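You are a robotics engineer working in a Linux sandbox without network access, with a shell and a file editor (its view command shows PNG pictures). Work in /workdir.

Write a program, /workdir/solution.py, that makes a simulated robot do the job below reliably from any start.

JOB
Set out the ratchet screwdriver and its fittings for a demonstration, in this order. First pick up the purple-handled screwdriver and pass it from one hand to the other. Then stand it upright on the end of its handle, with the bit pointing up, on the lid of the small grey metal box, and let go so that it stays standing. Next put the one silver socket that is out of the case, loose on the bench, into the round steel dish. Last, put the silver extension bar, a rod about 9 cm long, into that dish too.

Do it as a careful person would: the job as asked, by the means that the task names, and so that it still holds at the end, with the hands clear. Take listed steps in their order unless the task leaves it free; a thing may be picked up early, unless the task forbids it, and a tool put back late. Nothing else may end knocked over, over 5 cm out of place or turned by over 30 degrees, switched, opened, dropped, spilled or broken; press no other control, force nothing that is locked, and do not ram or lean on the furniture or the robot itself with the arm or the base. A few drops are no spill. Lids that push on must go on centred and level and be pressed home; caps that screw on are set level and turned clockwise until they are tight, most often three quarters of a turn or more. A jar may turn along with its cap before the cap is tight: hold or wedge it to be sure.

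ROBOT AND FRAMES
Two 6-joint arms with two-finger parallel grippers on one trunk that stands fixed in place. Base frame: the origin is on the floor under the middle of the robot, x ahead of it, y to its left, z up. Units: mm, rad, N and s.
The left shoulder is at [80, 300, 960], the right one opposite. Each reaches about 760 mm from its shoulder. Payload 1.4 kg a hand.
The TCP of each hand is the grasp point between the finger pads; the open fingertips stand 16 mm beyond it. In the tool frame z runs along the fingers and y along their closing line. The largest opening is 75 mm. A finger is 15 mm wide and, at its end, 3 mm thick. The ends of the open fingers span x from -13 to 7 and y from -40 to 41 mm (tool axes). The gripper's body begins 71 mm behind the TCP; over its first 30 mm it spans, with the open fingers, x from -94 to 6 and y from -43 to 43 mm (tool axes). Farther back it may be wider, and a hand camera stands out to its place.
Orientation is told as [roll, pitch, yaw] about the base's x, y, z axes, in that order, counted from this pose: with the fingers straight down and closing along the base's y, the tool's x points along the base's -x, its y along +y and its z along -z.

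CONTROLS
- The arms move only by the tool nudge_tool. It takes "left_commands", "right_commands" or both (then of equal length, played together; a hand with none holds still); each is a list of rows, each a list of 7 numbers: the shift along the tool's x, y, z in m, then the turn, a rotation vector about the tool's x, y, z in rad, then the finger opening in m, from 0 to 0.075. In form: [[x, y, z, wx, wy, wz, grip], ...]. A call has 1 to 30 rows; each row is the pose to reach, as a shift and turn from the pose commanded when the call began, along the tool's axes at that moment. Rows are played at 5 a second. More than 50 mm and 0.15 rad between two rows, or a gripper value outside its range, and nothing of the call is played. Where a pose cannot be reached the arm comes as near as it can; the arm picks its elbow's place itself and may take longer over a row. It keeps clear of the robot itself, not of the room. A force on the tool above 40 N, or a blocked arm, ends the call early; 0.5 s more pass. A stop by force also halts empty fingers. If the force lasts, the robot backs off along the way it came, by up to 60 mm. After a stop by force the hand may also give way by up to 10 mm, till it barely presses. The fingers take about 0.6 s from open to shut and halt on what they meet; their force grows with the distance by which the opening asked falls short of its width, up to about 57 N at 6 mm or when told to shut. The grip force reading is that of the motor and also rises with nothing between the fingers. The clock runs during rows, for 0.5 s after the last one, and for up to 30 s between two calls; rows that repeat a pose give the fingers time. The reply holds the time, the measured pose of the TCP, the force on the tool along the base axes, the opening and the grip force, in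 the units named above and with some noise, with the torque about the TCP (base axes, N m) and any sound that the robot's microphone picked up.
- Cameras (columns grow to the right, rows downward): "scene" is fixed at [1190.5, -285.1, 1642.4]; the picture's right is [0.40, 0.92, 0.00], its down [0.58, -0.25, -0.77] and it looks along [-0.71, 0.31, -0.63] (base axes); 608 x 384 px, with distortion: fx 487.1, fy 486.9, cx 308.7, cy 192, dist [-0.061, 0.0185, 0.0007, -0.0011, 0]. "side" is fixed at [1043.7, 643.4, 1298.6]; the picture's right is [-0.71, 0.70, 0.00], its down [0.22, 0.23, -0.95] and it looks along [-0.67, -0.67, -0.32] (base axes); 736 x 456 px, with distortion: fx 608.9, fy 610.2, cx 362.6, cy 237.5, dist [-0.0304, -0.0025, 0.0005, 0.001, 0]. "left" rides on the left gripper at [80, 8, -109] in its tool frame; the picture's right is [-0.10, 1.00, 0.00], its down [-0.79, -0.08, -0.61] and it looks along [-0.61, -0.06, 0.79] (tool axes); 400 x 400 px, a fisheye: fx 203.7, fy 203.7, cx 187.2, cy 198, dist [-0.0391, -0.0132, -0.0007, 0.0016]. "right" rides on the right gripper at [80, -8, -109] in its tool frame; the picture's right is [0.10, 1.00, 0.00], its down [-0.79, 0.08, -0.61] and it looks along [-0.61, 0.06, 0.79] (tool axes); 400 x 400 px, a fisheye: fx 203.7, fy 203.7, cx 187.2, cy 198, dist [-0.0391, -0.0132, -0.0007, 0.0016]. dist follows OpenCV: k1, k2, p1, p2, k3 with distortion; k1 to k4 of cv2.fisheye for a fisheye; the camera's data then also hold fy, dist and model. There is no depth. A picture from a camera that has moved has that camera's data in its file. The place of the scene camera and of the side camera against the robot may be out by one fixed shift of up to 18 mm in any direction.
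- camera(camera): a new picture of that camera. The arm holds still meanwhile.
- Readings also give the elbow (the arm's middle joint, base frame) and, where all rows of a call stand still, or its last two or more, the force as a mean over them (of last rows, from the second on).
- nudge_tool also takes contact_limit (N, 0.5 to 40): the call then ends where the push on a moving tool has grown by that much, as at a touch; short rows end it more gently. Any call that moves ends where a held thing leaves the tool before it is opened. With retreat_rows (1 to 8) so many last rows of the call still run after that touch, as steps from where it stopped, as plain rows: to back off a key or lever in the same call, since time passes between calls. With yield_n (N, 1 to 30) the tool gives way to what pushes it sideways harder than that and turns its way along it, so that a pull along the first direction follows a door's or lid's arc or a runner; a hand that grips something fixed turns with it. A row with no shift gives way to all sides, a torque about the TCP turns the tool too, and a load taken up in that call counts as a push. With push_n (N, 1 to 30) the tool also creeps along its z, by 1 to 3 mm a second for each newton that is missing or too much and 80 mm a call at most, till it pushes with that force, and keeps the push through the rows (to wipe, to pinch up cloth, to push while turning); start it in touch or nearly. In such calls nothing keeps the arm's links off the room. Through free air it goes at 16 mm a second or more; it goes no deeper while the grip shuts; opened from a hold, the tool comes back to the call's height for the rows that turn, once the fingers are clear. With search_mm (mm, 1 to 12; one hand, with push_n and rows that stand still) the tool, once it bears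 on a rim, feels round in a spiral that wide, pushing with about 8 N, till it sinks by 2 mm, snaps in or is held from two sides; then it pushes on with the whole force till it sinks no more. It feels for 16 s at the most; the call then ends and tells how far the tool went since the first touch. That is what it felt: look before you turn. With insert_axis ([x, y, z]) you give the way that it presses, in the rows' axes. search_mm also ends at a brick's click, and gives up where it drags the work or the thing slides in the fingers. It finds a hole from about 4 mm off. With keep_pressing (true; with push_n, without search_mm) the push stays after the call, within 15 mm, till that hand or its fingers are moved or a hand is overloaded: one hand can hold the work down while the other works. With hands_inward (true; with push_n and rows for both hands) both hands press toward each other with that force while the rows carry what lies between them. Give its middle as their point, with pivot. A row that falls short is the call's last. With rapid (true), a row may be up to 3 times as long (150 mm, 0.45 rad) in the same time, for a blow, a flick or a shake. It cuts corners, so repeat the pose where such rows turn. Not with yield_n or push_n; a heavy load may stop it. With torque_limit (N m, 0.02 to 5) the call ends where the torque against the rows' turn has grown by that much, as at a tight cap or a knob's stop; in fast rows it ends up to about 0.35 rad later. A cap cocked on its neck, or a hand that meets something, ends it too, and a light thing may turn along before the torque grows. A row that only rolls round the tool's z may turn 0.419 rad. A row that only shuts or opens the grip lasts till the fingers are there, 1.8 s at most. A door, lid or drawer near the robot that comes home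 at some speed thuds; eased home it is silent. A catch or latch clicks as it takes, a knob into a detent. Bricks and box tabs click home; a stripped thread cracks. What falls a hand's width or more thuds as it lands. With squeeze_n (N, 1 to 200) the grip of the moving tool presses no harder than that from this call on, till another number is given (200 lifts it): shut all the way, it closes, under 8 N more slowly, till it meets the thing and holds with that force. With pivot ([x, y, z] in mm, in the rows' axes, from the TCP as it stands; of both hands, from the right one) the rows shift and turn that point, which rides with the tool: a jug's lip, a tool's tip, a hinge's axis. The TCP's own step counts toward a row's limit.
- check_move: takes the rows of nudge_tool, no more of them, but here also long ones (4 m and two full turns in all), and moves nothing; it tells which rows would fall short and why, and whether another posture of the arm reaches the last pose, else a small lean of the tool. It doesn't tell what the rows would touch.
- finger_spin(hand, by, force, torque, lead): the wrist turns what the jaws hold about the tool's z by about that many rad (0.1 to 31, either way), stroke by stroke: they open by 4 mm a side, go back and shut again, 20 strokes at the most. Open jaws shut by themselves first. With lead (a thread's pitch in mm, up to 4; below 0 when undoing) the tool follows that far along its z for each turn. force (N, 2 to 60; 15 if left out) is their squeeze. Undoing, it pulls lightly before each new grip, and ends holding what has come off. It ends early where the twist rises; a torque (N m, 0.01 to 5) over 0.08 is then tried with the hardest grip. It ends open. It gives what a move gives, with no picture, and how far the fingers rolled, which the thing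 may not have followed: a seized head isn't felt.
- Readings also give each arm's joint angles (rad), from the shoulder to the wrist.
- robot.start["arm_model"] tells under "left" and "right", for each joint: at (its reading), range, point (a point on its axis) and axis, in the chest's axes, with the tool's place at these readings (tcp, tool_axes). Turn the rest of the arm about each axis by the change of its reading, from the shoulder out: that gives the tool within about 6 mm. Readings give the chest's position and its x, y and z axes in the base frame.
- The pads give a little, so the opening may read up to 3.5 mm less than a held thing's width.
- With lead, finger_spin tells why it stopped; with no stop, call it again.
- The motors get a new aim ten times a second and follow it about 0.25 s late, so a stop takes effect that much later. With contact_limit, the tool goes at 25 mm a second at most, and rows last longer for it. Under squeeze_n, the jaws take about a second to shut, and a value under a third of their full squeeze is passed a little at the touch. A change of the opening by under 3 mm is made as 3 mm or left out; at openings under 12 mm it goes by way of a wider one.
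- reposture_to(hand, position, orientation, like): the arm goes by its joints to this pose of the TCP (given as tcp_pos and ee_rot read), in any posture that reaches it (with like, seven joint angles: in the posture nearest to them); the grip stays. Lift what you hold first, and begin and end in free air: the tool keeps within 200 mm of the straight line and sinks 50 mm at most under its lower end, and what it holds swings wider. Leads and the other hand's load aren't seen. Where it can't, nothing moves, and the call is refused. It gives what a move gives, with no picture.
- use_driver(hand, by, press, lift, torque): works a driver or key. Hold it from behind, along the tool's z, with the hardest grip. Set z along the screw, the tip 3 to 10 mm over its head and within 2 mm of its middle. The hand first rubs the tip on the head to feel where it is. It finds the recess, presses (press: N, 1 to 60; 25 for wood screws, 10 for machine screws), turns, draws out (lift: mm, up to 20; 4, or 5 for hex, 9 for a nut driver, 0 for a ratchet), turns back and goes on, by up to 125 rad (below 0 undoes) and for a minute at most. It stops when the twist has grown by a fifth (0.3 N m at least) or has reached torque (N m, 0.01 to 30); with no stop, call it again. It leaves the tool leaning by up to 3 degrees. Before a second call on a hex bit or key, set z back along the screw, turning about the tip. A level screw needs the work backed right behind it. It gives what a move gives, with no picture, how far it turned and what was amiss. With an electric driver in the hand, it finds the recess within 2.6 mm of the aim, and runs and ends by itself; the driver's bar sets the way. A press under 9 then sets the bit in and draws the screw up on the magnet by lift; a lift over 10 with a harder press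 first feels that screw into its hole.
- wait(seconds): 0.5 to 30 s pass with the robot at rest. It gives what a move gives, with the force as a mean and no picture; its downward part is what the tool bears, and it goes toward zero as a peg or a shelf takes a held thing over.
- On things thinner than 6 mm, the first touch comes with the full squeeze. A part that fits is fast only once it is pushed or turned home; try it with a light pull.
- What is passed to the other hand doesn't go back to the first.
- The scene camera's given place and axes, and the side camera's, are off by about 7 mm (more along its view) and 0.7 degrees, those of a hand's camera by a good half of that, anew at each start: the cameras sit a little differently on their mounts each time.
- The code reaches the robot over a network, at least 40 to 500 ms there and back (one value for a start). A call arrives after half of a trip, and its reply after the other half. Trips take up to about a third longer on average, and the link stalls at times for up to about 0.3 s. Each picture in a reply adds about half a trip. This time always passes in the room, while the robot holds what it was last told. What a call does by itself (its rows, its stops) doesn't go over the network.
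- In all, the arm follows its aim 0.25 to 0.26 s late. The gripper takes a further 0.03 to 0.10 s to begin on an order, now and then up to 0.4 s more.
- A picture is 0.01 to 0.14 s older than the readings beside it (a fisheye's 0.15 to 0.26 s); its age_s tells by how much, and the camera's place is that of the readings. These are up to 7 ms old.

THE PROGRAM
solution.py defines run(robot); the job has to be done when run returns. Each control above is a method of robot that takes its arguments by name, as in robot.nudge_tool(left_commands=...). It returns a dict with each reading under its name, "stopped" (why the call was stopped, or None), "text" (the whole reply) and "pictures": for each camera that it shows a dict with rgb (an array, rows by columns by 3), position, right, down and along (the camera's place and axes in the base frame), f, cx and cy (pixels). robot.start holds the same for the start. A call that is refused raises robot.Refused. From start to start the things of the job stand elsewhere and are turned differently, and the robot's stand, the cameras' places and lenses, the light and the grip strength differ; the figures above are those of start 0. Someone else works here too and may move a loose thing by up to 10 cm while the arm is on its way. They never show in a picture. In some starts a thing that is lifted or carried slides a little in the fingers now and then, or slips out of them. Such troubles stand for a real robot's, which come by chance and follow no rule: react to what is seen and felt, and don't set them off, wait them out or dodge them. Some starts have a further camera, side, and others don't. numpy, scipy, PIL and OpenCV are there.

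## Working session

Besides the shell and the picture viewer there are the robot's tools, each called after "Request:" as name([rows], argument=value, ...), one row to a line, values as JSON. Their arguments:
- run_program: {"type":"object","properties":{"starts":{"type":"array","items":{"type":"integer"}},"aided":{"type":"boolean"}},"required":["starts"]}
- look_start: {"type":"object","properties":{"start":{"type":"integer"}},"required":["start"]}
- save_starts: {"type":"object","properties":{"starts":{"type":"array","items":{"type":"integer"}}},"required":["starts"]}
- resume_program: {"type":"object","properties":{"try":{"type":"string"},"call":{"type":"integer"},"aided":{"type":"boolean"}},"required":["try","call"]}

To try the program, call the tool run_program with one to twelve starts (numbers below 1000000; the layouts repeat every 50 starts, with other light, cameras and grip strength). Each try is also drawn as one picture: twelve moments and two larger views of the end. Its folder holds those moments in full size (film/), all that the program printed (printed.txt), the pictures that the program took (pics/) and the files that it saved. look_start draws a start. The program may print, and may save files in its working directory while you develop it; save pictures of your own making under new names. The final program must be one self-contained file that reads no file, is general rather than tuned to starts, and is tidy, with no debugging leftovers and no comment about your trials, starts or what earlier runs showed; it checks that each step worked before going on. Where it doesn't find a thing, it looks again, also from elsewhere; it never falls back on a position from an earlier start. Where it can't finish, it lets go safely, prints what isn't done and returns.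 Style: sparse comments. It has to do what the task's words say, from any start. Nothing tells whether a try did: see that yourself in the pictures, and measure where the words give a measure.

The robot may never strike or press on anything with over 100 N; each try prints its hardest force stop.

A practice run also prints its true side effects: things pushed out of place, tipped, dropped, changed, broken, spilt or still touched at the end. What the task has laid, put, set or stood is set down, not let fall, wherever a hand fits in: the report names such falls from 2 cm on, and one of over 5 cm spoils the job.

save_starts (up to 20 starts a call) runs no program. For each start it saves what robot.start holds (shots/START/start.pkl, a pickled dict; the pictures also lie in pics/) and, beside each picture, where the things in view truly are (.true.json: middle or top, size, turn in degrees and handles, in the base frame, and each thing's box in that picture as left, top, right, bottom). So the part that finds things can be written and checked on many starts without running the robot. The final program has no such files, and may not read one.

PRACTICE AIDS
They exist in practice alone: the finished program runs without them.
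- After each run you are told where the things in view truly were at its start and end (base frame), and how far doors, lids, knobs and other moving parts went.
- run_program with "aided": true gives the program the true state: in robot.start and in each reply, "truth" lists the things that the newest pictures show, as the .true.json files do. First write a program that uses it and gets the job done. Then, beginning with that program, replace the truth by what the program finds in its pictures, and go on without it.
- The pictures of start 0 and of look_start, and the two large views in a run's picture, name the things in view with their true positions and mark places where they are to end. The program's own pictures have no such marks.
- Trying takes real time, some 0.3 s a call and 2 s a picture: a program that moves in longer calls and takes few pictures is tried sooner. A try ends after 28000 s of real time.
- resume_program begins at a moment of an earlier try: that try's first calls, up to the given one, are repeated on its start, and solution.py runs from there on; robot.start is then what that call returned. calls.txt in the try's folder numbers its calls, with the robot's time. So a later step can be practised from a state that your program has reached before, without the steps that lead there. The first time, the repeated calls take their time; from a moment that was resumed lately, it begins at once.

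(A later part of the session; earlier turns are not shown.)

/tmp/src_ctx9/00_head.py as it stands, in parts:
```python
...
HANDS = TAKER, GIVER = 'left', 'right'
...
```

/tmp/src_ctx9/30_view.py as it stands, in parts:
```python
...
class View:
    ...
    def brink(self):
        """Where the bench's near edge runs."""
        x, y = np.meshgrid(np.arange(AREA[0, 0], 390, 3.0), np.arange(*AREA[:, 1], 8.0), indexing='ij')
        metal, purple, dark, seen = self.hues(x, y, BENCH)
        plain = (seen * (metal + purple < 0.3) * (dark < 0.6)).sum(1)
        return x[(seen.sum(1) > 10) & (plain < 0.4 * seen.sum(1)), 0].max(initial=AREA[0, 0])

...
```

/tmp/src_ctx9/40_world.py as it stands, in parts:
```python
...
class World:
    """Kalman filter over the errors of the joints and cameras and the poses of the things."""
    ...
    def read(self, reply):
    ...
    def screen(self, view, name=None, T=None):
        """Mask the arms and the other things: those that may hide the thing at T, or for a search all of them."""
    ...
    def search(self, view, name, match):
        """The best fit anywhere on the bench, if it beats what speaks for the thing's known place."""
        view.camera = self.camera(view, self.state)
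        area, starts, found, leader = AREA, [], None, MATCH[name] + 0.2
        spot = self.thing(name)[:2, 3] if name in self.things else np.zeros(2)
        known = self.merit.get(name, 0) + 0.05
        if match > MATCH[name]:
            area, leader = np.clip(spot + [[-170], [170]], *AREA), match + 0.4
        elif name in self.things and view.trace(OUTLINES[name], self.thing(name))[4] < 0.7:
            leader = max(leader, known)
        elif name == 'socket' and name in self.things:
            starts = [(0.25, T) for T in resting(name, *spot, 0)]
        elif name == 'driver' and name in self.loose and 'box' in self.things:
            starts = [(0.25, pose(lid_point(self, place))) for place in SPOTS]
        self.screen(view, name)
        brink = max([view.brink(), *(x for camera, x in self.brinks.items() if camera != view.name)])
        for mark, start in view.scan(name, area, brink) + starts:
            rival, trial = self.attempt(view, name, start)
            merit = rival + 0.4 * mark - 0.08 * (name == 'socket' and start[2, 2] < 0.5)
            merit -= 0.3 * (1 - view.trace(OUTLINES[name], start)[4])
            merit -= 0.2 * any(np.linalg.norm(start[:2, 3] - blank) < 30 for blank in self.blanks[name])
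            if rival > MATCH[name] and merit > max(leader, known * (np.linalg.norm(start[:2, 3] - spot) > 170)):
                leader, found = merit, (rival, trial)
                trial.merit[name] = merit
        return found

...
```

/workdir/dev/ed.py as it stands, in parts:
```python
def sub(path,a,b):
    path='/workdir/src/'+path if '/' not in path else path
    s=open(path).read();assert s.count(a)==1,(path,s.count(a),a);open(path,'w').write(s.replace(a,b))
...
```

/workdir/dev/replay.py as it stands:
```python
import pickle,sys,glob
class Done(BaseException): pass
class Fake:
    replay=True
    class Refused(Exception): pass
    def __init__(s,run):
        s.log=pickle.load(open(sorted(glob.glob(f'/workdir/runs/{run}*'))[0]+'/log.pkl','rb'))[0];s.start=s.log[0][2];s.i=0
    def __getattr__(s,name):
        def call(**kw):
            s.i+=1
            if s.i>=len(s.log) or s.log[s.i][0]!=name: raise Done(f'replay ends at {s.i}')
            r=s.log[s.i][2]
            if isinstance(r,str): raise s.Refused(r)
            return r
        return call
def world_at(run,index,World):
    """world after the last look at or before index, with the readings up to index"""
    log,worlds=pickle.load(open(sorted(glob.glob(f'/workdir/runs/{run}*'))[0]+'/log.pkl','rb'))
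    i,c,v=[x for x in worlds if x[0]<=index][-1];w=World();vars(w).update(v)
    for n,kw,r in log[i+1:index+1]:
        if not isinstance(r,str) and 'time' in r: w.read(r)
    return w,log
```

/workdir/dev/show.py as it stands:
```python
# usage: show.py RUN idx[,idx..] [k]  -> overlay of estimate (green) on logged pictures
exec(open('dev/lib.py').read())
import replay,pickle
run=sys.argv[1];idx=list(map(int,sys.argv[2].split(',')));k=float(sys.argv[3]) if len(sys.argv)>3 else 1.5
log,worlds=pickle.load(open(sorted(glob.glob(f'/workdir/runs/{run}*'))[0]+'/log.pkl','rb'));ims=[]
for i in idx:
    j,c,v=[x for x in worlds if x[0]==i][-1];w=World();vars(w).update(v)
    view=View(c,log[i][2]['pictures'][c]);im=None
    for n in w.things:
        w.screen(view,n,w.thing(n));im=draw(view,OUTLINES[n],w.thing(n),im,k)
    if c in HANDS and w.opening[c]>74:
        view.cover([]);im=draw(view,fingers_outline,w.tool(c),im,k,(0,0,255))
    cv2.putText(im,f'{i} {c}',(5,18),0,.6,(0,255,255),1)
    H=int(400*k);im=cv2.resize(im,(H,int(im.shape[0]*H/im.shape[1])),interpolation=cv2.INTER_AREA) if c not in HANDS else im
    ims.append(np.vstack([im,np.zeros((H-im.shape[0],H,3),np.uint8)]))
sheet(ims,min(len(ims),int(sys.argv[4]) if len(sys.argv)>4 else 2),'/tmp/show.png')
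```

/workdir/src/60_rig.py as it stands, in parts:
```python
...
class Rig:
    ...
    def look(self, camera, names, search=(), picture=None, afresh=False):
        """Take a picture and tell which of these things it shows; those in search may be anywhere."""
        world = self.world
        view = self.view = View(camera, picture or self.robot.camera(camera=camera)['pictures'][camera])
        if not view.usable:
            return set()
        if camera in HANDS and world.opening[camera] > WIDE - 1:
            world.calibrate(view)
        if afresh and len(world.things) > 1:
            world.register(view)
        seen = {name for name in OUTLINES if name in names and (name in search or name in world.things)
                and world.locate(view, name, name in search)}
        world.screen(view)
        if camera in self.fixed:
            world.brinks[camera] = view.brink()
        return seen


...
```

View /tmp/show.png

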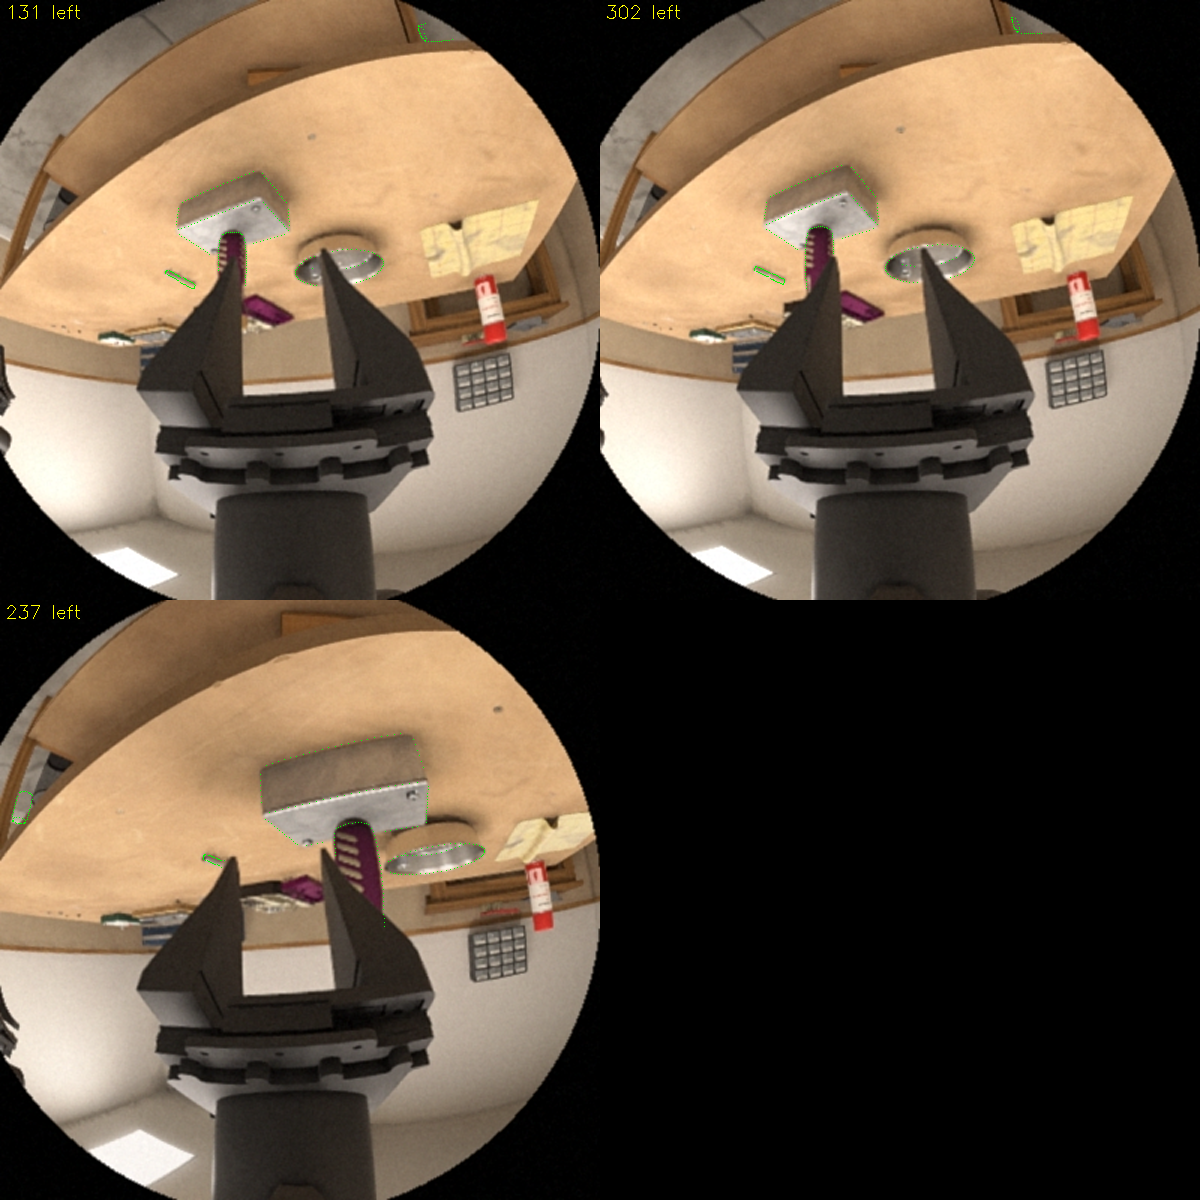

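```bash
cd /workdir && cat > /tmp/b.py <<'E'
exec(open('dev/lib.py').read())
import replay,pickle
for run in sorted(glob.glob('/workdir/runs/03[78]_*')+glob.glob('/workdir/runs/026_*')):
    log,worlds=pickle.load(open(run+'/log.pkl','rb'))
    b={}
    for i,c,v in worlds:
        if c in ('scene','side') and c in v['brinks']: b.setdefault(c,[]).append(v['brinks'][c])
    hb=[]
    for i,c,v in worlds[:12]:
        if c in HANDS:
            w=World();vars(w).update(v);view=View(c,log[i][2]['pictures'][c]);w.screen(view);hb.append(view.brink())
    T={t['name']:t for t in log[0][2].get('truth',[])}
    print(run[-12:],{c:np.percentile(x,[0,50,100]).round().tolist() for c,x in b.items()},hb,[round(T[n]['centre'][0]) for n in ('thirteen millimetre socket','extension bar','ratchet screwdriver','steel parts dish') if n in T])
E
OMP_NUM_THREADS=1 python3 /tmp/b.py; python3 -c "
import json,glob
f=sorted(glob.glob('/workdir/shots/*/pics/*scene*.true.json'))[0];print(f);d=json.load(open(f));print([t['name'] for t in (d if isinstance(d,list) else d['things'])])"
```

```text
026_start124 {'scene': [331.0, 349.0, 349.0], 'side': [337.0, 349.0, 349.0]} [np.float64(280.0), np.float64(280.0), np.float64(337.0), np.float64(343.0), np.float64(346.0), np.float64(346.0)] [517, 624, 452, 720]
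026_start163 {'scene': [343.0, 346.0, 349.0], 'side': [280.0, 282.0, 346.0]} [np.float64(322.0), np.float64(313.0), np.float64(280.0), np.float64(340.0), np.float64(346.0), np.float64(346.0)] [501, 624, 452, 733]
026_start165 {'scene': [292.0, 298.0, 298.0], 'side': [295.0, 295.0, 295.0]} [np.float64(280.0), np.float64(280.0), np.float64(295.0), np.float64(295.0), np.float64(295.0), np.float64(295.0)] [487, 574, 402, 645]
026_start167 {'scene': [340.0, 346.0, 349.0], 'side': [313.0, 319.0, 349.0]} [np.float64(286.0), np.float64(388.0), np.float64(280.0), np.float64(343.0), np.float64(346.0), np.float64(346.0)] [505, 624, 452, 637]
026_start168 {'scene': [337.0, 346.0, 346.0], 'side': [340.0, 349.0, 349.0]} [np.float64(340.0), np.float64(280.0), np.float64(280.0), np.float64(346.0), np.float64(280.0), np.float64(280.0)] [382, 624, 452, 728]
026_start169 {'scene': [340.0, 349.0, 349.0], 'side': [340.0, 349.0, 352.0]} [np.float64(280.0), np.float64(322.0), np.float64(340.0), np.float64(343.0), np.float64(346.0), np.float64(346.0)] [512, 624, 452, 736]
026_start170 {'scene': [325.0, 340.0, 343.0], 'side': [331.0, 346.0, 346.0]} [np.float64(322.0), np.float64(280.0), np.float64(325.0), np.float64(343.0), np.float64(343.0), np.float64(280.0)] [475, 624, 452, 674]
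026_start173 {'scene': [334.0, 346.0, 349.0], 'side': [340.0, 346.0, 346.0]} [np.float64(280.0), np.float64(307.0), np.float64(280.0), np.float64(343.0), np.float64(343.0), np.float64(343.0)] [389, 624, 452, 687]
026_start174 {'scene': [340.0, 349.0, 352.0], 'side': [280.0, 343.0, 346.0]} [np.float64(307.0), np.float64(322.0), np.float64(280.0), np.float64(346.0), np.float64(346.0), np.float64(346.0)] [517, 624, 452, 720]
026_start175 {'scene': [337.0, 349.0, 349.0], 'side': [280.0, 280.0, 346.0]} [np.float64(280.0), np.float64(280.0), np.float64(280.0), np.float64(343.0), np.float64(343.0), np.float64(343.0)] [368, 624, 452, 762]
026_start176 {'scene': [340.0, 349.0, 349.0], 'side': [280.0, 286.0, 292.0]} [np.float64(280.0), np.float64(280.0), np.float64(343.0), np.float64(280.0), np.float64(346.0), np.float64(346.0)] [601, 624, 452, 783]
026_start177 {'scene': [346.0, 346.0, 349.0], 'side': [349.0, 352.0, 352.0]} [np.float64(280.0), np.float64(280.0), np.float64(343.0), np.float64(343.0), np.float64(346.0), np.float64(346.0)] [402, 624, 452, 636]
037_start169 {'scene': [340.0, 346.0, 349.0], 'side': [340.0, 349.0, 349.0]} [np.float64(280.0), np.float64(322.0), np.float64(340.0), np.float64(346.0), np.float64(346.0), np.float64(346.0)] [512, 624, 452, 736]
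037_start170 {'scene': [325.0, 343.0, 343.0], 'side': [331.0, 346.0, 346.0]} [np.float64(322.0), np.float64(280.0), np.float64(328.0), np.float64(343.0), np.float64(343.0), np.float64(343.0)] [475, 624, 452, 674]
037_start200 {'scene': [337.0, 346.0, 349.0], 'side': [337.0, 349.0, 349.0]} [np.float64(289.0), np.float64(280.0), np.float64(340.0), np.float64(343.0), np.float64(346.0), np.float64(346.0)] [446, 624, 452, 717]
037_start201 {'scene': [286.0, 295.0, 295.0], 'side': [289.0, 298.0, 298.0]} [np.float64(289.0), np.float64(280.0), np.float64(295.0), np.float64(280.0), np.float64(295.0), np.float64(295.0)] [466, 574, 402, 584]
037_start202 {'scene': [340.0, 352.0, 355.0], 'side': [340.0, 352.0, 352.0]} [np.float64(316.0), np.float64(310.0), np.float64(337.0), np.float64(340.0), np.float64(346.0), np.float64(346.0)] [515, 624, 452, 726]
037_start203 {'scene': [340.0, 346.0, 349.0], 'side': [340.0, 349.0, 349.0]} [np.float64(388.0), np.float64(280.0), np.float64(280.0), np.float64(343.0), np.float64(343.0), np.float64(343.0)] [403, 624, 452, 790]
037_start204 {'scene': [331.0, 346.0, 346.0], 'side': [334.0, 349.0, 349.0]} [np.float64(304.0), np.float64(310.0), np.float64(340.0), np.float64(340.0), np.float64(346.0), np.float64(346.0)] [475, 624, 452, 768]
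037_start205 {'scene': [343.0, 346.0, 349.0], 'side': [343.0, 352.0, 352.0]} [np.float64(388.0), np.float64(343.0), np.float64(337.0), np.float64(343.0), np.float64(346.0), np.float64(346.0)] [532, 624, 452, 732]
038_start206 {'scene': [331.0, 346.0, 349.0]} [np.float64(388.0), np.float64(388.0), np.float64(343.0), np.float64(346.0), np.float64(343.0), np.float64(346.0), np.float64(343.0), np.float64(343.0), np.float64(340.0)] [455, 624, 452, 768]
038_start207 {'scene': [286.0, 310.0, 310.0]} [np.float64(280.0), np.float64(280.0), np.float64(328.0), np.float64(334.0), np.float64(343.0), np.float64(343.0), np.float64(343.0), np.float64(343.0), np.float64(334.0)] [548, 624, 452, 672]
038_start208 {'scene': [331.0, 346.0, 346.0]} [np.float64(280.0), np.float64(280.0), np.float64(337.0), np.float64(340.0), np.float64(343.0), np.float64(343.0), np.float64(346.0), np.float64(343.0), np.float64(280.0)] [549, 624, 452, 707]
038_start209 {'scene': [325.0, 346.0, 346.0]} [np.float64(325.0), np.float64(280.0), np.float64(280.0), np.float64(343.0), np.float64(343.0), np.float64(343.0), np.float64(343.0), np.float64(343.0), np.float64(280.0)] [378, 624, 452, 625]
038_start210 {'scene': [331.0, 349.0, 349.0]} [np.float64(280.0), np.float64(280.0), np.float64(337.0), np.float64(346.0), np.float64(346.0), np.float64(346.0), np.float64(346.0), np.float64(346.0), np.float64(280.0)] [446, 624, 452, 673]
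038_start211 {'scene': [280.0, 280.0, 280.0]} [np.float64(388.0), np.float64(388.0), np.float64(343.0), np.float64(280.0), np.float64(346.0), np.float64(346.0), np.float64(346.0), np.float64(346.0), np.float64(280.0)] [436, 624, 452, 761]
038_start212 {'scene': [331.0, 346.0, 346.0]} [np.float64(280.0), np.float64(316.0), np.float64(340.0), np.float64(343.0), np.float64(346.0), np.float64(346.0), np.float64(346.0), np.float64(346.0), np.float64(346.0)] [446, 624, 452, 802]
038_start213 {'scene': [328.0, 343.0, 346.0]} [np.float64(283.0), np.float64(313.0), np.float64(280.0), np.float64(340.0), np.float64(280.0), np.float64(280.0), np.float64(280.0), np.float64(280.0), np.float64(280.0)] [501, 624, 452, 733]
/workdir/shots/0/pics/000_scene.true.json
['ratchet screwdriver', 'box cover plate', 'thirteen millimetre socket', 'steel parts dish', 'extension bar', 'front cover screw', 'die-cast box', 'ratchet collar', 'back cover screw', 'magnetic bit holder', 'cross-head bit']
```

```bash
cd /workdir && python3 - <<'E'
exec(open('dev/ed.py').read())
sub('60_rig.py',"        if camera in self.fixed:\n            world.brinks","        if camera in self.fixed or afresh:\n            world.brinks")
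sub('40_world.py',"brink = max([view.brink(), *(x for camera, x in self.brinks.items() if camera != view.name)])","brink = max([view.brink(), *self.brinks.values()])")
E
dev/build.sh noside; awk 'length>120{print FILENAME": "FNR}' src/*.py
```

```text
1826 solution.py
```

Request:
run_program(starts=[207,211,214,215,216,217,218,219], aided=true)

```text
start 207: the program ran to its end; ended at 320 s after 149 calls; force stops 0; side effects: none; picture: runs/039_start207/film.png
truly, at the start (base frame, mm): ratchet screwdriver middle [452.0, -300.0, 916.0], turned -90.0 degrees; box cover plate middle [480.0, 200.0, 941.0], turned -90.0 degrees; thirteen millimetre socket middle [548.0, 124.0, 912.0], turned -107.0 degrees; steel parts dish middle [672.0, 282.0, 921.0], turned -122.0 degrees; extension bar middle [624.0, -19.0, 906.0], turned -90.0 degrees; die-cast box middle [480.0, 200.0, 920.0], turned -90.0 degrees; ratchet collar middle [513.0, -300.0, 917.0], turned to -0.0 degrees (shut -24.0, open 24.0); magnetic bit holder middle [560.0, -300.0, 919.0], turned to -0.0 degrees (shut 0.0, open 360.0); back cover screw middle [508.0, 152.0, 941.0], turned -90.0 degrees; cross-head bit middle [606.0, -300.0, 920.0], turned -90.0 degrees
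truly, at the end (base frame, mm): ratchet screwdriver middle [483.0, 199.0, 997.0], turned -13.0 degrees; box cover plate middle [480.0, 200.0, 941.0], turned -90.0 degrees; thirteen millimetre socket middle [697.0, 324.0, 926.0], turned -132.0 degrees; steel parts dish middle [672.0, 282.0, 921.0], turned -122.0 degrees; extension bar middle [667.0, 281.0, 920.0], turned -95.0 degrees; magnetic bit holder middle [483.0, 199.0, 1105.0], turned to -0.0 degrees (shut 0.0, open 360.0); ratchet collar middle [483.0, 199.0, 1057.0], turned to 0.0 degrees (shut -24.0, open 24.0); cross-head bit middle [483.0, 199.0, 1151.0], turned -13.0 degrees; die-cast box middle [480.0, 200.0, 920.0], turned -90.0 degrees
truly, parts that move: ratchet collar turns from -24 (shut) to 24 (open) degrees: -0 at the start, -0 to -0 on the way, 0 at the end; magnetic bit holder turns from 0 (shut) to 360 (open) degrees: -0 at the start, -0 to -0 on the way, -0 at the end; clear bit cover turns from 0 (shut) to 200 (open) degrees: 200 at the start, 200 to 200 on the way, 200 at the end; purple case lid turns from 0 (shut) to 191 (open) degrees: 190.6 at the start, 190.6 to 190.6 on the way, 190.6 at the end

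calls 150 t 316.6

start 211: the program ran to its end; ended at 1298 s after 510 calls; force stops 0; side effects: none; picture: runs/039_start211/film.png
truly, at the start (base frame, mm): ratchet screwdriver middle [452.0, -350.0, 916.0], turned -90.0 degrees; box cover plate middle [480.0, 150.0, 941.0], turned -90.0 degrees; thirteen millimetre socket middle [436.0, -73.0, 912.0], turned 46.0 degrees; steel parts dish middle [761.0, 108.0, 921.0], turned 27.0 degrees; extension bar middle [624.0, -69.0, 906.0], turned -90.0 degrees; front cover screw middle [452.0, 198.0, 941.0], turned -90.0 degrees; die-cast box middle [480.0, 150.0, 920.0], turned -90.0 degrees; ratchet collar middle [513.0, -350.0, 917.0], turned to -0.0 degrees (shut -24.0, open 24.0); back cover screw middle [508.0, 102.0, 941.0], turned -90.0 degrees; magnetic bit holder middle [560.0, -350.0, 919.0], turned to -0.0 degrees (shut 0.0, open 360.0); cross-head bit middle [606.0, -350.0, 920.0], turned -90.0 degrees
truly, at the end (base frame, mm): ratchet screwdriver middle [645.0, 95.0, 917.0], turned -126.0 degrees; box cover plate middle [480.0, 150.0, 941.0], turned -90.0 degrees; thirteen millimetre socket middle [436.0, -73.0, 912.0], turned 46.0 degrees; steel parts dish middle [762.0, 109.0, 921.0], turned 27.0 degrees; extension bar middle [616.0, -89.0, 906.0], turned 74.0 degrees; front cover screw middle [452.0, 198.0, 941.0], turned -90.0 degrees; die-cast box middle [480.0, 150.0, 920.0], turned -90.0 degrees; back cover screw middle [508.0, 102.0, 941.0], turned -90.0 degrees
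truly, parts that move: ratchet collar turns from -24 (shut) to 24 (open) degrees: -0 at the start, -0 to 0.3 on the way, 0.3 at the end; magnetic bit holder turns from 0 (shut) to 360 (open) degrees: -0 at the start, -0.9 to -0 on the way, -0.9 at the end; clear bit cover turns from 0 (shut) to 200 (open) degrees: 200 at the start, 200 to 200 on the way, 200 at the end; purple case lid turns from 0 (shut) to 191 (open) degrees: 190.6 at the start, 190.6 to 190.6 on the way, 190.6 at the end
Trouble: the driver has left the right hand.
Trouble: the driver is not to be found.
Trouble: the driver is not to be found.
Trouble: the driver is not to be found.
Trouble: the driver is not to be found.
Trouble: the driver is not to be found.
Trouble: the driver is not to be found.
Trouble: the driver is not to be found.
Trouble: the driver is not to be found.
Trouble: the driver is not to be found.
Trouble: the driver is not to be found.
Trouble: the driver is not to be found.
Not done: passing the screwdriver and standing it on the box; putting the socket in the dish; putting the extension bar in the dish; leaving the screwdriver standing with the hands clear.
calls 511 t 1295.0

start 214: the program ran to its end; ended at 294 s after 156 calls; force stops 0; side effects: extension bar was let fall 3 cm into its place; picture: runs/039_start214/film.png
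truly, at the start (base frame, mm): ratchet screwdriver middle [452.0, -300.0, 916.0], turned -90.0 degrees; box cover plate middle [480.0, 200.0, 941.0], turned -90.0 degrees; thirteen millimetre socket middle [496.0, 112.0, 912.0], turned -96.0 degrees; steel parts dish middle [791.0, 145.0, 921.0], turned 133.0 degrees; extension bar middle [624.0, -19.0, 906.0], turned -90.0 degrees; die-cast box middle [480.0, 200.0, 920.0], turned -90.0 degrees; ratchet collar middle [513.0, -300.0, 917.0], turned to -0.0 degrees (shut -24.0, open 24.0); magnetic bit holder middle [560.0, -300.0, 919.0], turned to -0.0 degrees (shut 0.0, open 360.0); back cover screw middle [508.0, 152.0, 941.0], turned -90.0 degrees; cross-head bit middle [606.0, -300.0, 920.0], turned -90.0 degrees
truly, at the end (base frame, mm): ratchet screwdriver middle [482.0, 200.0, 997.0], turned -2.0 degrees; box cover plate middle [480.0, 200.0, 941.0], turned -90.0 degrees; thirteen millimetre socket middle [763.0, 172.0, 926.0], turned -76.0 degrees; steel parts dish middle [791.0, 145.0, 921.0], turned 133.0 degrees; extension bar middle [792.0, 166.0, 920.0], turned 96.0 degrees; magnetic bit holder middle [482.0, 200.0, 1105.0], turned to 0.0 degrees (shut 0.0, open 360.0); ratchet collar middle [482.0, 200.0, 1057.0], turned to 0.0 degrees (shut -24.0, open 24.0); cross-head bit middle [482.0, 200.0, 1151.0], turned -2.0 degrees; die-cast box middle [480.0, 200.0, 920.0], turned -90.0 degrees
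truly, parts that move: ratchet collar turns from -24 (shut) to 24 (open) degrees: -0 at the start, -0 to -0 on the way, 0 at the end; magnetic bit holder turns from 0 (shut) to 360 (open) degrees: -0 at the start, -0 to -0 on the way, 0 at the end; clear bit cover turns from 0 (shut) to 200 (open) degrees: 200 at the start, 200 to 200 on the way, 200 at the end; purple case lid turns from 0 (shut) to 191 (open) degrees: 190.6 at the start, 190.6 to 190.6 on the way, 190.6 at the end; shaft clip slides from 0 (shut) to 2 (open) mm: -0 at the start, -0 to -0 on the way, -0 at the end
Trouble: the socket is seen to lie elsewhere.
calls 157 t 293.1

start 215: the program ran to its end; ended at 310 s after 150 calls; force stops 0; side effects: none; picture: runs/039_start215/film.png
truly, at the start (base frame, mm): ratchet screwdriver middle [402.0, -300.0, 916.0], turned -90.0 degrees; box cover plate middle [430.0, 200.0, 941.0], turned -90.0 degrees; thirteen millimetre socket middle [487.0, -94.0, 912.0], turned -36.0 degrees; steel parts dish middle [645.0, 115.0, 921.0], turned -162.0 degrees; extension bar middle [574.0, -19.0, 906.0], turned -90.0 degrees; front cover screw middle [402.0, 248.0, 941.0], turned -90.0 degrees; die-cast box middle [430.0, 200.0, 920.0], turned -90.0 degrees; back cover screw middle [458.0, 152.0, 941.0], turned -90.0 degrees; ratchet collar middle [463.0, -300.0, 917.0], turned to -0.0 degrees (shut -24.0, open 24.0); magnetic bit holder middle [510.0, -300.0, 919.0], turned to -0.0 degrees (shut 0.0, open 360.0); cross-head bit middle [556.0, -300.0, 920.0], turned -90.0 degrees
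truly, at the end (base frame, mm): ratchet screwdriver middle [432.0, 200.0, 997.0], turned -25.0 degrees; box cover plate middle [430.0, 200.0, 941.0], turned -90.0 degrees; thirteen millimetre socket middle [628.0, 83.0, 926.0], turned 25.0 degrees; steel parts dish middle [645.0, 115.0, 921.0], turned -162.0 degrees; extension bar middle [635.0, 127.0, 920.0], turned -78.0 degrees; magnetic bit holder middle [432.0, 200.0, 1105.0], turned to 0.0 degrees (shut 0.0, open 360.0); ratchet collar middle [432.0, 200.0, 1057.0], turned to 0.0 degrees (shut -24.0, open 24.0); cross-head bit middle [432.0, 200.0, 1151.0], turned -25.0 degrees; front cover screw middle [402.0, 248.0, 941.0], turned -90.0 degrees; die-cast box middle [430.0, 200.0, 920.0], turned -90.0 degrees; back cover screw middle [458.0, 152.0, 941.0], turned -90.0 degrees
truly, parts that move: ratchet collar turns from -24 (shut) to 24 (open) degrees: -0 at the start, -0 to -0 on the way, 0 at the end; magnetic bit holder turns from 0 (shut) to 360 (open) degrees: -0 at the start, -0 to -0 on the way, 0 at the end; clear bit cover turns from 0 (shut) to 200 (open) degrees: 200 at the start, 200 to 200 on the way, 200 at the end; purple case lid turns from 0 (shut) to 191 (open) degrees: 190.6 at the start, 190.6 to 190.6 on the way, 190.6 at the end

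calls 151 t 307.4

start 216: the program ran to its end; ended at 273 s after 141 calls; force stops 0; side effects: none; picture: runs/039_start216/film.png
truly, at the start (base frame, mm): ratchet screwdriver middle [452.0, -300.0, 916.0], turned -90.0 degrees; box cover plate middle [480.0, 200.0, 941.0], turned -90.0 degrees; thirteen millimetre socket middle [580.0, 84.0, 912.0], turned -47.0 degrees; steel parts dish middle [723.0, 129.0, 921.0], turned 168.0 degrees; extension bar middle [624.0, -19.0, 906.0], turned -90.0 degrees; front cover screw middle [452.0, 248.0, 941.0], turned -90.0 degrees; die-cast box middle [480.0, 200.0, 920.0], turned -90.0 degrees; ratchet collar middle [513.0, -300.0, 917.0], turned to -0.0 degrees (shut -24.0, open 24.0); magnetic bit holder middle [560.0, -300.0, 919.0], turned to -0.0 degrees (shut 0.0, open 360.0); back cover screw middle [508.0, 152.0, 941.0], turned -90.0 degrees; cross-head bit middle [606.0, -300.0, 920.0], turned -90.0 degrees
truly, at the end (base frame, mm): ratchet screwdriver middle [491.0, 225.0, 997.0], turned -2.0 degrees; box cover plate middle [480.0, 200.0, 941.0], turned -90.0 degrees; thirteen millimetre socket middle [695.0, 105.0, 926.0], turned -39.0 degrees; steel parts dish middle [723.0, 129.0, 921.0], turned 168.0 degrees; extension bar middle [737.0, 138.0, 920.0], turned 48.0 degrees; magnetic bit holder middle [491.0, 225.0, 1105.0], turned to 0.0 degrees (shut 0.0, open 360.0); ratchet collar middle [491.0, 225.0, 1057.0], turned to -0.0 degrees (shut -24.0, open 24.0); cross-head bit middle [491.0, 225.0, 1151.0], turned -2.0 degrees; front cover screw middle [452.0, 248.0, 941.0], turned -90.0 degrees; die-cast box middle [480.0, 200.0, 920.0], turned -90.0 degrees; back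 cover screw middle [508.0, 152.0, 941.0], turned -90.0 degrees
truly, parts that move: ratchet collar turns from -24 (shut) to 24 (open) degrees: -0 at the start, -0 to -0 on the way, -0 at the end; magnetic bit holder turns from 0 (shut) to 360 (open) degrees: -0 at the start, -0 to -0 on the way, 0 at the end; clear bit cover turns from 0 (shut) to 200 (open) degrees: 200 at the start, 200 to 200 on the way, 200 at the end; purple case lid turns from 0 (shut) to 191 (open) degrees: 190.6 at the start, 190.6 to 190.6 on the way, 190.6 at the end

calls 142 t 271.4

start 217: the program ran to its end; ended at 386 s after 208 calls; force stops 0; side effects: none; picture: runs/039_start217/film.png
truly, at the start (base frame, mm): ratchet screwdriver middle [452.0, -400.0, 916.0], turned -90.0 degrees; box cover plate middle [480.0, 100.0, 941.0], turned -90.0 degrees; thirteen millimetre socket middle [505.0, -128.0, 912.0], turned -168.0 degrees; steel parts dish middle [637.0, 134.0, 921.0], turned -156.0 degrees; extension bar middle [624.0, -119.0, 906.0], turned -90.0 degrees; front cover screw middle [452.0, 148.0, 941.0], turned -90.0 degrees; ratchet collar middle [513.0, -400.0, 917.0], turned to -0.0 degrees (shut -24.0, open 24.0); die-cast box middle [480.0, 100.0, 920.0], turned -90.0 degrees; magnetic bit holder middle [560.0, -400.0, 919.0], turned to -0.0 degrees (shut 0.0, open 360.0); back cover screw middle [508.0, 52.0, 941.0], turned -90.0 degrees; cross-head bit middle [606.0, -400.0, 920.0], turned -90.0 degrees
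truly, at the end (base frame, mm): ratchet screwdriver middle [481.0, 98.0, 997.0], turned -5.0 degrees; box cover plate middle [480.0, 100.0, 941.0], turned -90.0 degrees; thirteen millimetre socket middle [641.0, 173.0, 926.0], turned -145.0 degrees; steel parts dish middle [637.0, 134.0, 921.0], turned -156.0 degrees; extension bar middle [643.0, 143.0, 920.0], turned -107.0 degrees; front cover screw middle [452.0, 148.0, 941.0], turned -90.0 degrees; magnetic bit holder middle [481.0, 98.0, 1105.0], turned to -0.0 degrees (shut 0.0, open 360.0); ratchet collar middle [481.0, 98.0, 1057.0], turned to -0.0 degrees (shut -24.0, open 24.0); cross-head bit middle [481.0, 98.0, 1151.0], turned -5.0 degrees; die-cast box middle [480.0, 100.0, 920.0], turned -90.0 degrees; back cover screw middle [508.0, 52.0, 941.0], turned -90.0 degrees
truly, parts that move: ratchet collar turns from -24 (shut) to 24 (open) degrees: -0 at the start, -0 to -0 on the way, -0 at the end; magnetic bit holder turns from 0 (shut) to 360 (open) degrees: -0 at the start, -0 to -0 on the way, -0 at the end; clear bit cover turns from 0 (shut) to 200 (open) degrees: 200 at the start, 200 to 200 on the way, 200 at the end; purple case lid turns from 0 (shut) to 191 (open) degrees: 190.6 at the start, 190.6 to 190.6 on the way, 190.6 at the end
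Trouble: the socket is seen to lie elsewhere.
Trouble: the bar has left the left hand.
calls 209 t 384.9

start 218: the program ran to its end; ended at 343 s after 178 calls; force stops 0; side effects: none; picture: runs/039_start218/film.png
truly, at the start (base frame, mm): ratchet screwdriver middle [452.0, -500.0, 916.0], turned -90.0 degrees; box cover plate middle [480.0, 0.0, 941.0], turned -90.0 degrees; thirteen millimetre socket middle [382.0, -147.0, 912.0], turned -32.0 degrees; steel parts dish middle [728.0, 63.0, 921.0], turned 57.0 degrees; extension bar middle [624.0, -219.0, 906.0], turned -90.0 degrees; ratchet collar middle [513.0, -500.0, 917.0], turned to -0.0 degrees (shut -24.0, open 24.0); magnetic bit holder middle [560.0, -500.0, 919.0], turned to -0.0 degrees (shut 0.0, open 360.0); front cover screw middle [452.0, 48.0, 941.0], turned -90.0 degrees; cross-head bit middle [606.0, -500.0, 920.0], turned -90.0 degrees; die-cast box middle [480.0, 0.0, 920.0], turned -90.0 degrees; back cover screw middle [508.0, -48.0, 941.0], turned -90.0 degrees
truly, at the end (base frame, mm): ratchet screwdriver middle [480.0, -3.0, 997.0], turned -2.0 degrees; box cover plate middle [480.0, 0.0, 941.0], turned -90.0 degrees; thirteen millimetre socket middle [722.0, 100.0, 926.0], turned -9.0 degrees; steel parts dish middle [728.0, 63.0, 921.0], turned 57.0 degrees; extension bar middle [721.0, 55.0, 920.0], turned -106.0 degrees; front cover screw middle [452.0, 48.0, 941.0], turned -90.0 degrees; magnetic bit holder middle [480.0, -3.0, 1105.0], turned to -0.0 degrees (shut 0.0, open 360.0); ratchet collar middle [480.0, -3.0, 1057.0], turned to -0.0 degrees (shut -24.0, open 24.0); cross-head bit middle [480.0, -3.0, 1151.0], turned -2.0 degrees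; back cover screw middle [508.0, -48.0, 941.0], turned -90.0 degrees; die-cast box middle [480.0, 0.0, 920.0], turned -90.0 degrees
truly, parts that move: ratchet collar turns from -24 (shut) to 24 (open) degrees: -0 at the start, -0 to -0 on the way, -0 at the end; magnetic bit holder turns from 0 (shut) to 360 (open) degrees: -0 at the start, -0 to -0 on the way, -0 at the end; clear bit cover turns from 0 (shut) to 200 (open) degrees: 200 at the start, 200 to 200 on the way, 200 at the end; purple case lid turns from 0 (shut) to 191 (open) degrees: 190.6 at the start, 190.6 to 190.6 on the way, 190.6 at the end

calls 179 t 341.5

start 219: the program ran to its end; ended at 313 s after 160 calls; force stops 0; side effects: none; picture: runs/039_start219/film.png
truly, at the start (base frame, mm): ratchet screwdriver middle [452.0, -300.0, 916.0], turned -90.0 degrees; box cover plate middle [480.0, 200.0, 941.0], turned -90.0 degrees; thirteen millimetre socket middle [512.0, -94.0, 912.0], turned 49.0 degrees; steel parts dish middle [736.0, 181.0, 921.0], turned -28.0 degrees; extension bar middle [624.0, -19.0, 906.0], turned -90.0 degrees; front cover screw middle [452.0, 248.0, 941.0], turned -90.0 degrees; die-cast box middle [480.0, 200.0, 920.0], turned -90.0 degrees; ratchet collar middle [513.0, -300.0, 917.0], turned to -0.0 degrees (shut -24.0, open 24.0); magnetic bit holder middle [560.0, -300.0, 919.0], turned to -0.0 degrees (shut 0.0, open 360.0); back cover screw middle [508.0, 152.0, 941.0], turned -90.0 degrees; cross-head bit middle [606.0, -300.0, 920.0], turned -90.0 degrees
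truly, at the end (base frame, mm): ratchet screwdriver middle [479.0, 198.0, 997.0], turned -9.0 degrees; box cover plate middle [480.0, 200.0, 941.0], turned -90.0 degrees; thirteen millimetre socket middle [734.0, 215.0, 926.0], turned 59.0 degrees; steel parts dish middle [736.0, 181.0, 921.0], turned -28.0 degrees; extension bar middle [735.0, 176.0, 920.0], turned -121.0 degrees; magnetic bit holder middle [479.0, 198.0, 1105.0], turned to 0.0 degrees (shut 0.0, open 360.0); ratchet collar middle [479.0, 198.0, 1057.0], turned to -0.0 degrees (shut -24.0, open 24.0); cross-head bit middle [479.0, 198.0, 1151.0], turned -9.0 degrees; front cover screw middle [452.0, 248.0, 941.0], turned -90.0 degrees; die-cast box middle [480.0, 200.0, 920.0], turned -90.0 degrees; back cover screw middle [508.0, 152.0, 941.0], turned -90.0 degrees
truly, parts that move: ratchet collar turns from -24 (shut) to 24 (open) degrees: -0 at the start, -0 to -0 on the way, -0 at the end; magnetic bit holder turns from 0 (shut) to 360 (open) degrees: -0 at the start, -0 to -0 on the way, 0 at the end; clear bit cover turns from 0 (shut) to 200 (open) degrees: 200 at the start, 200 to 200 on the way, 200 at the end; purple case lid turns from 0 (shut) to 191 (open) degrees: 190.6 at the start, 190.6 to 190.6 on the way, 190.6 at the end

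calls 161 t 310.7
```

```bash
cd /workdir && sed -n 1,75p runs/039_start211/trace.txt | cut -c1-250; ls runs/039_start211/ runs/039_start211/film
```

```text
o 0 scene | box 0.79 [0.9 2.5 0. ] | dish 0.74 [3.2 4.8 0. ] | driver 0.62 [ 3.6  5.3 -0.1] | bar 0.71 [ 1.5  3.3 -0.2] | socket 0.66 [2.3 2.4 0. ] 2.5s
o 0 right 0.0s
o 0 left 0.0s
[0 t0] begin
 . slide left x1 to [ 296.  300. 1015.] err [-0.9 -0.2 -3. ] [ 0.   0.8 -0.1] lag [ 0.1 -0.4 -0.4  0.   0.  -0.1] w 74.9 F [-0.  0. -2.]
 . slide right x1 to [ 261. -461. 1015.] err [-1.3  1.4 -5.4] [ 0.4  0.7 -0.2] lag [-0.1 -0.3 -1.1  0.5 -0.1 -0.3] w 74.9 F [ 0.  0. -2.]
 [2 t7] take_stock
  . travel left x1 to [ 330.  330. 1090.] err [-0.8  0.4  0.7] [0.2 0.3 0.1] lag [ 0.2 -0.5 -0.  -0.3  0.3  0. ] w 74.9 F [ 2. -0.  1.]
  . travel right x1 to [ 330. -330. 1090.] err [ 0.5 -3.7  5.3] [-0.8 -0.   0.2] lag [ 0.3 -0.9  0.8 -0.6 -0.2  0.7] w 74.9 F [ 2. -2.  2.]
  o 5 scene | box 0.00 [0.6 3.6 0. ] | dish 0.73 [3.5 5.8 0. ] | driver 0.63 [ 2.9  6.  -0.1] | bar 0.69 [ 1.3  4.1 -0.2] | socket 0.66 [1.8 3.1 0. ] 0.8s
  o 6 left | box 0.62 [ 3.5  0.6 -0. ] | dish 0.77 [6.8 3.1 0. ] | driver 0.53 [ 7.4  1.3 -0.1] | bar 0.67 [ 5.2  0.6 -0.3] | socket 0.72 [ 5.5 -0.9 -0. ] 1.2s
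  o 7 right | box 0.72 [ 2.7  1.1 -0. ] | dish 0.73 [ 7.   2.1 -0. ] | driver 0.56 [ 5.5  1.7 -0.2] | bar 0.66 [ 3.1  1.3 -0.3] | socket 0.65 [ 3.6  0.6 -0. ] 1.5s
[7 t13] set_driver
 * plan_spots (0, 0) (-26, -10) (-26, 10) (26, -10) (26, 10)
 [7 t13] find driver
  o 8 scene | box 0.00 [ 2.7  1.  -0. ] | dish 0.74 [ 6.9  2.1 -0. ] | driver 0.64 [ 5.4  1.8 -0.2] 0.3s
 * plan_grasp [39.01  0.    0.5   1.  ] 0.5
 [8 t13] pick right driver offer
  . clasp right 75 -> 74.9
  * plan_grasp [39.01  0.    0.5   1.  ] 0.5
  . travel right x1 to [ 431. -349.  979.] err [-1.1  2.4  6.5] [ 0.6 -1.   0.5] lag [ 0.3  0.4  0.7 -0.8  0.6  0.7] w 74.9 F [ 0. -2.  2.]
  o 11 right | box 0.00 [ 2.1  0.9 -0. ] | dish 0.72 [ 6.6  1.  -0.1] | driver 0.54 [ 4.1  1.5 -0.3] | bar 0.76 [ 1.7  1.4 -0.2] | socket 0.88 [2.2 0.9 0. ] 0.4s
  . slide right x1 to [ 433. -349.  961.] err [-0.8  0.7 -0.8] [ 0.1 -0.2 -0.3] lag [ 0.2  0.7  0.1 -0.3  0.6  0.4] w 74.9 F [-0.  0.  2.]
  . lower right x1 to [ 437. -349.  944.] err [ 0.2 -0.2  0. ] [-0.2  0.3 -0.3] lag [ 0.1  0.5  0.3 -0.5  0.2  0.1] w 74.9 F [-0. -2.  1.]
  o 14 right | box 0.00 [ 2.6  0.6 -0.1] | dish 0.57 [ 6.7  1.1 -0.1] | driver 0.48 [ 4.7  1.  -0.3] | bar 0.70 [ 2.5  1.2 -0.1] | socket 0.85 [ 2.5  0.6 -0. ] 0.4s
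  . lower right x1 to [ 440. -350.  929.] err [0.5 0.4 2.2] [ 0.  -0.1 -0.4] lag [-0.   0.6  0.6 -0.7 -0.1 -0.4] w 74.9 F [-1.  0.  2.]
  o 16 right | box 0.00 [ 3.   0.4 -0.1] | dish 0.55 [ 7.5  0.9 -0.1] | driver 0.50 [ 5.4  0.7 -0.2] | bar 0.69 [ 2.9  1.3 -0.1] | socket 0.91 [ 2.8  0.3 -0.1] 0.3s
  . lower right x1 to [ 443. -350.  919.] err [ 0.3 -0.   1.2] [-0.1 -0.1 -0. ] lag [-0.   0.6  0.6 -0.7 -0.2 -0.4] w 74.9 F [1. 1. 4.]
  [17 t38] seize right driver offer
   . clasp right 0 -> 32.0
  . slide right x2 to [ 431. -350.  980.] err [-0.7  0.2  0.1] [0.1 0.1 0. ] lag [-0.2 -1.2 -0.9 -0.8 -0.2 -0.3] w 32.0 F [-0.  0. -4.]
  o 21 right | box 0.00 [ 3.1  0.5 -0.1] | dish 0.69 [ 8.   0.7 -0.1] | driver 0.52 [ 4.3 -0.6  0.9] | bar 0.72 [ 2.9  1.7 -0.1] | socket 0.87 [ 2.9  0.4 -0.1] 0.2s
 [21 t43] hand_over
  . clasp left 75 -> 74.9
  * plan_offer [487.3  -10.21 977.24] 2.5
   TEXT stopped in row 14 (right hand): the held thing left the tool; the commanded pose is now the measured one ['heard: thud', 'stopped in row 14 (right hand): the held thing left the tool; the commanded pose is now the measured one']
Trouble: the driver has left the right hand.
[23 t52] regroup
 [23 t52] clear
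  . clasp right 75 -> 74.9
  . slide right x1 to [ 498.  -79. 1057.] err [ 0.4  1.7 -8. ] [-0.2  0.9 -0.4] lag [-0.3 -0.7 -0.5  0.4 -0.6 -0.4] w 74.9 F [-0.  1. -3.]
  . travel right x1 to [ 330. -330. 1090.] err [-1.   1.8  1.8] [ 0.8 -0.5  0.3] lag [-0.  -0.5 -0.5  0.2  0.5 -0.2] w 74.9 F [ 1.  1. -3.]
[28 t62] set_driver
 [28 t62] find driver
  o 29 scene | box 0.00 [ 2.9  0.6 -0.1] | dish 0.64 [ 6.5  0.  -0.1] | driver 0.00 0.9s
  o 30 left | box 0.65 [ 2.6  0.2 -0.1] | dish 0.73 [ 5.9  0.  -0.1] | driver 0.00 0.9s
  o 31 right | box 0.71 [ 2.8  0.1 -0.2] | dish 0.00 [ 5.7  0.1 -0.1] | driver 0.00 0.8s
  o 32 scene | box 0.00 [ 2.6  0.2 -0.2] | dish 0.64 [ 5.4  0.4 -0.1] | driver 0.00 0.9s
  [32 t62] peer left driver
   * plan_view [ 406.24  174.6  1021.13] 0.1
   . travel left x1 to [ 406.  175. 1021.] err [-2.6  2.4  0.7] [-0.3 -0.  -0.3] lag [-0.4  0.9 -0.7  0.  -0.5 -0.4] w 74.9 F [-2.  3. -0.]
   o 34 left | box 0.66 [ 2.1 -0.3 -0.2] | dish 0.76 [ 4.7 -0.5 -0.1] | driver 0.00 | bar 0.00 [ 9.5 21.2 -0.1] | socket 0.73 [ 1.7 -0.6 -0. ] 0.9s
   . travel left x1 to [ 330.  330. 1090.] err [ 5.   0.1 -2. ] [0.2 0.4 0.3] lag [ 0.  -0.3 -0.3  0.5  0.2  0.1] w 74.9 F [ 2. -1.  1.]
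  [35 t74] peer right driver
   * plan_view [ 411.73 -173.04 1025.35] 0.0
   . travel right x1 to [ 412. -173. 1025.] err [-1.3 -2.1  4. ] [-0.1 -0.5  0.1] lag [ 0.2  0.3 -0.3 -0.2  0.3  0.2] w 74.9 F [-3. -2. -3.]
   o 37 right | box 0.72 [ 1.9  0.3 -0.2] | dish 0.75 [ 4.5  0.1 -0.2] | driver 0.00 | bar 0.00 [ 9.4 21.6 -0.1] | socket 0.65 [ 1.6  0.  -0. ] 1.0s
   . travel right x1 to [ 330. -330. 1090.] err [ 6.4 -0.   0.7] [-0.5 -0.4 -0.2] lag [-0.4 -0.5  0.3  0.7 -0.5 -0.4] w 74.9 F [2. 0. 2.]
  [38 t81] peer left driver
   * plan_view [ 553.63  152.28 1022.36] 0.1
   . travel left x1 to [ 554.  152. 1022.] err [-5.   2.9  2.9] [-0.2  0.6 -0.3] lag [-0.3  0.8 -0.9 -0.3 -0.5 -0.2] w 74.9 F [-7.  2. -3.]
   o 40 left | box 0.78 [ 1.7  0.4 -0.2] | dish 0.75 [ 4.  -0.  -0.2] | driver 0.00 | bar 0.00 [ 9.1 21.6 -0.1] | socket 0.00 [ 1.4  0.1 -0.1] 0.7s
   . travel left x1 to [ 330.  330. 1090.] err [ 6.1 -0.1  2.1] [ 0.5 -0.4  0.2] lag [ 0.3 -0.2  0.1  0.2  0.2  0.3] w 74.9 F [ 2. -0.  2.]
  [41 t90] peer right driver
   * plan_view [ 553.37 -151.52 1020.64] 0.1
   . travel right x1 to [ 553. -152. 1021.] err [-6.7 -4.8  2.6] [0.  0.8 0.7] lag [ 0.1  0.9 -1.  -0.2  0.3  0.5] w 74.9 F [-6. -3. -2.]
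   o 43 right | box 0.69 [ 1.5  0.5 -0.3] | dish 0.85 [ 3.6  0.1 -0.1] | driver 0.00 | bar 0.00 [ 8.9 21.6 -0.1] | socket 0.59 [ 1.2 -0.1 -0. ] 0.9s
   . travel right x1 to [ 330. -330. 1090.] err [ 9.2 -0.4  3.2] [-0.2 -0.3 -0.9] lag [-0.5 -0.9  0.8  0.4 -0.6 -0.8] w 74.9 F [3. 0. 2.]
  [44 t99] peer left driver
   * plan_view [ 408.73  383.66 1024.69] 0.0
   . travel left x1 to [ 409.  384. 1025.] err [-4.9 -2.3 -0.6] [-0.2  0.5 -0.7] lag [ 0.3  0.6 -0.7 -0.2  0.  -0.2] w 74.9 F [-2. -1. -0.]
   o 46 left | box 0.63 [ 1.7  0.9 -0.3] | dish 0.77 [ 3.9  0.3 -0.1] | driver 0.00 | bar 0.00 [ 9.  21.8 -0.1] | socket 0.00 [ 1.2  0.2 -0. ] 0.8s
   . travel left x1 to [ 330.  330. 1090.] err [5.6 3.3 0.7] [ 0.1 -0.1  1. ] lag [ 0.1 -0.5  0.2  0.3  0.4  0.5] w 74.9 F [1. 1. 0.]
  [47 t106] peer right driver
   * plan_view [ 406.04 -384.96 1023.54] 0.0
runs/039_start211/:
calls.txt
film
film.png
log.pkl
ops.pkl
pics
printed.txt
solution.py
trace.txt

runs/039_start211/film:
00_0s.png
01_106s.png
02_201s.png
03_398s.png
04_511s.png
05_659s.png
06_782s.png
07_959s.png
08_1016s.png
09_1130s.png
10_1187s.png
11_1298s.png
```

```bash
cd /workdir && OMP_NUM_THREADS=1 python3 dev/show.py 039_start211 29,30,31,34,40,43 1.25 3 2>&1 | tail -3
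```

```text
(no output)
```

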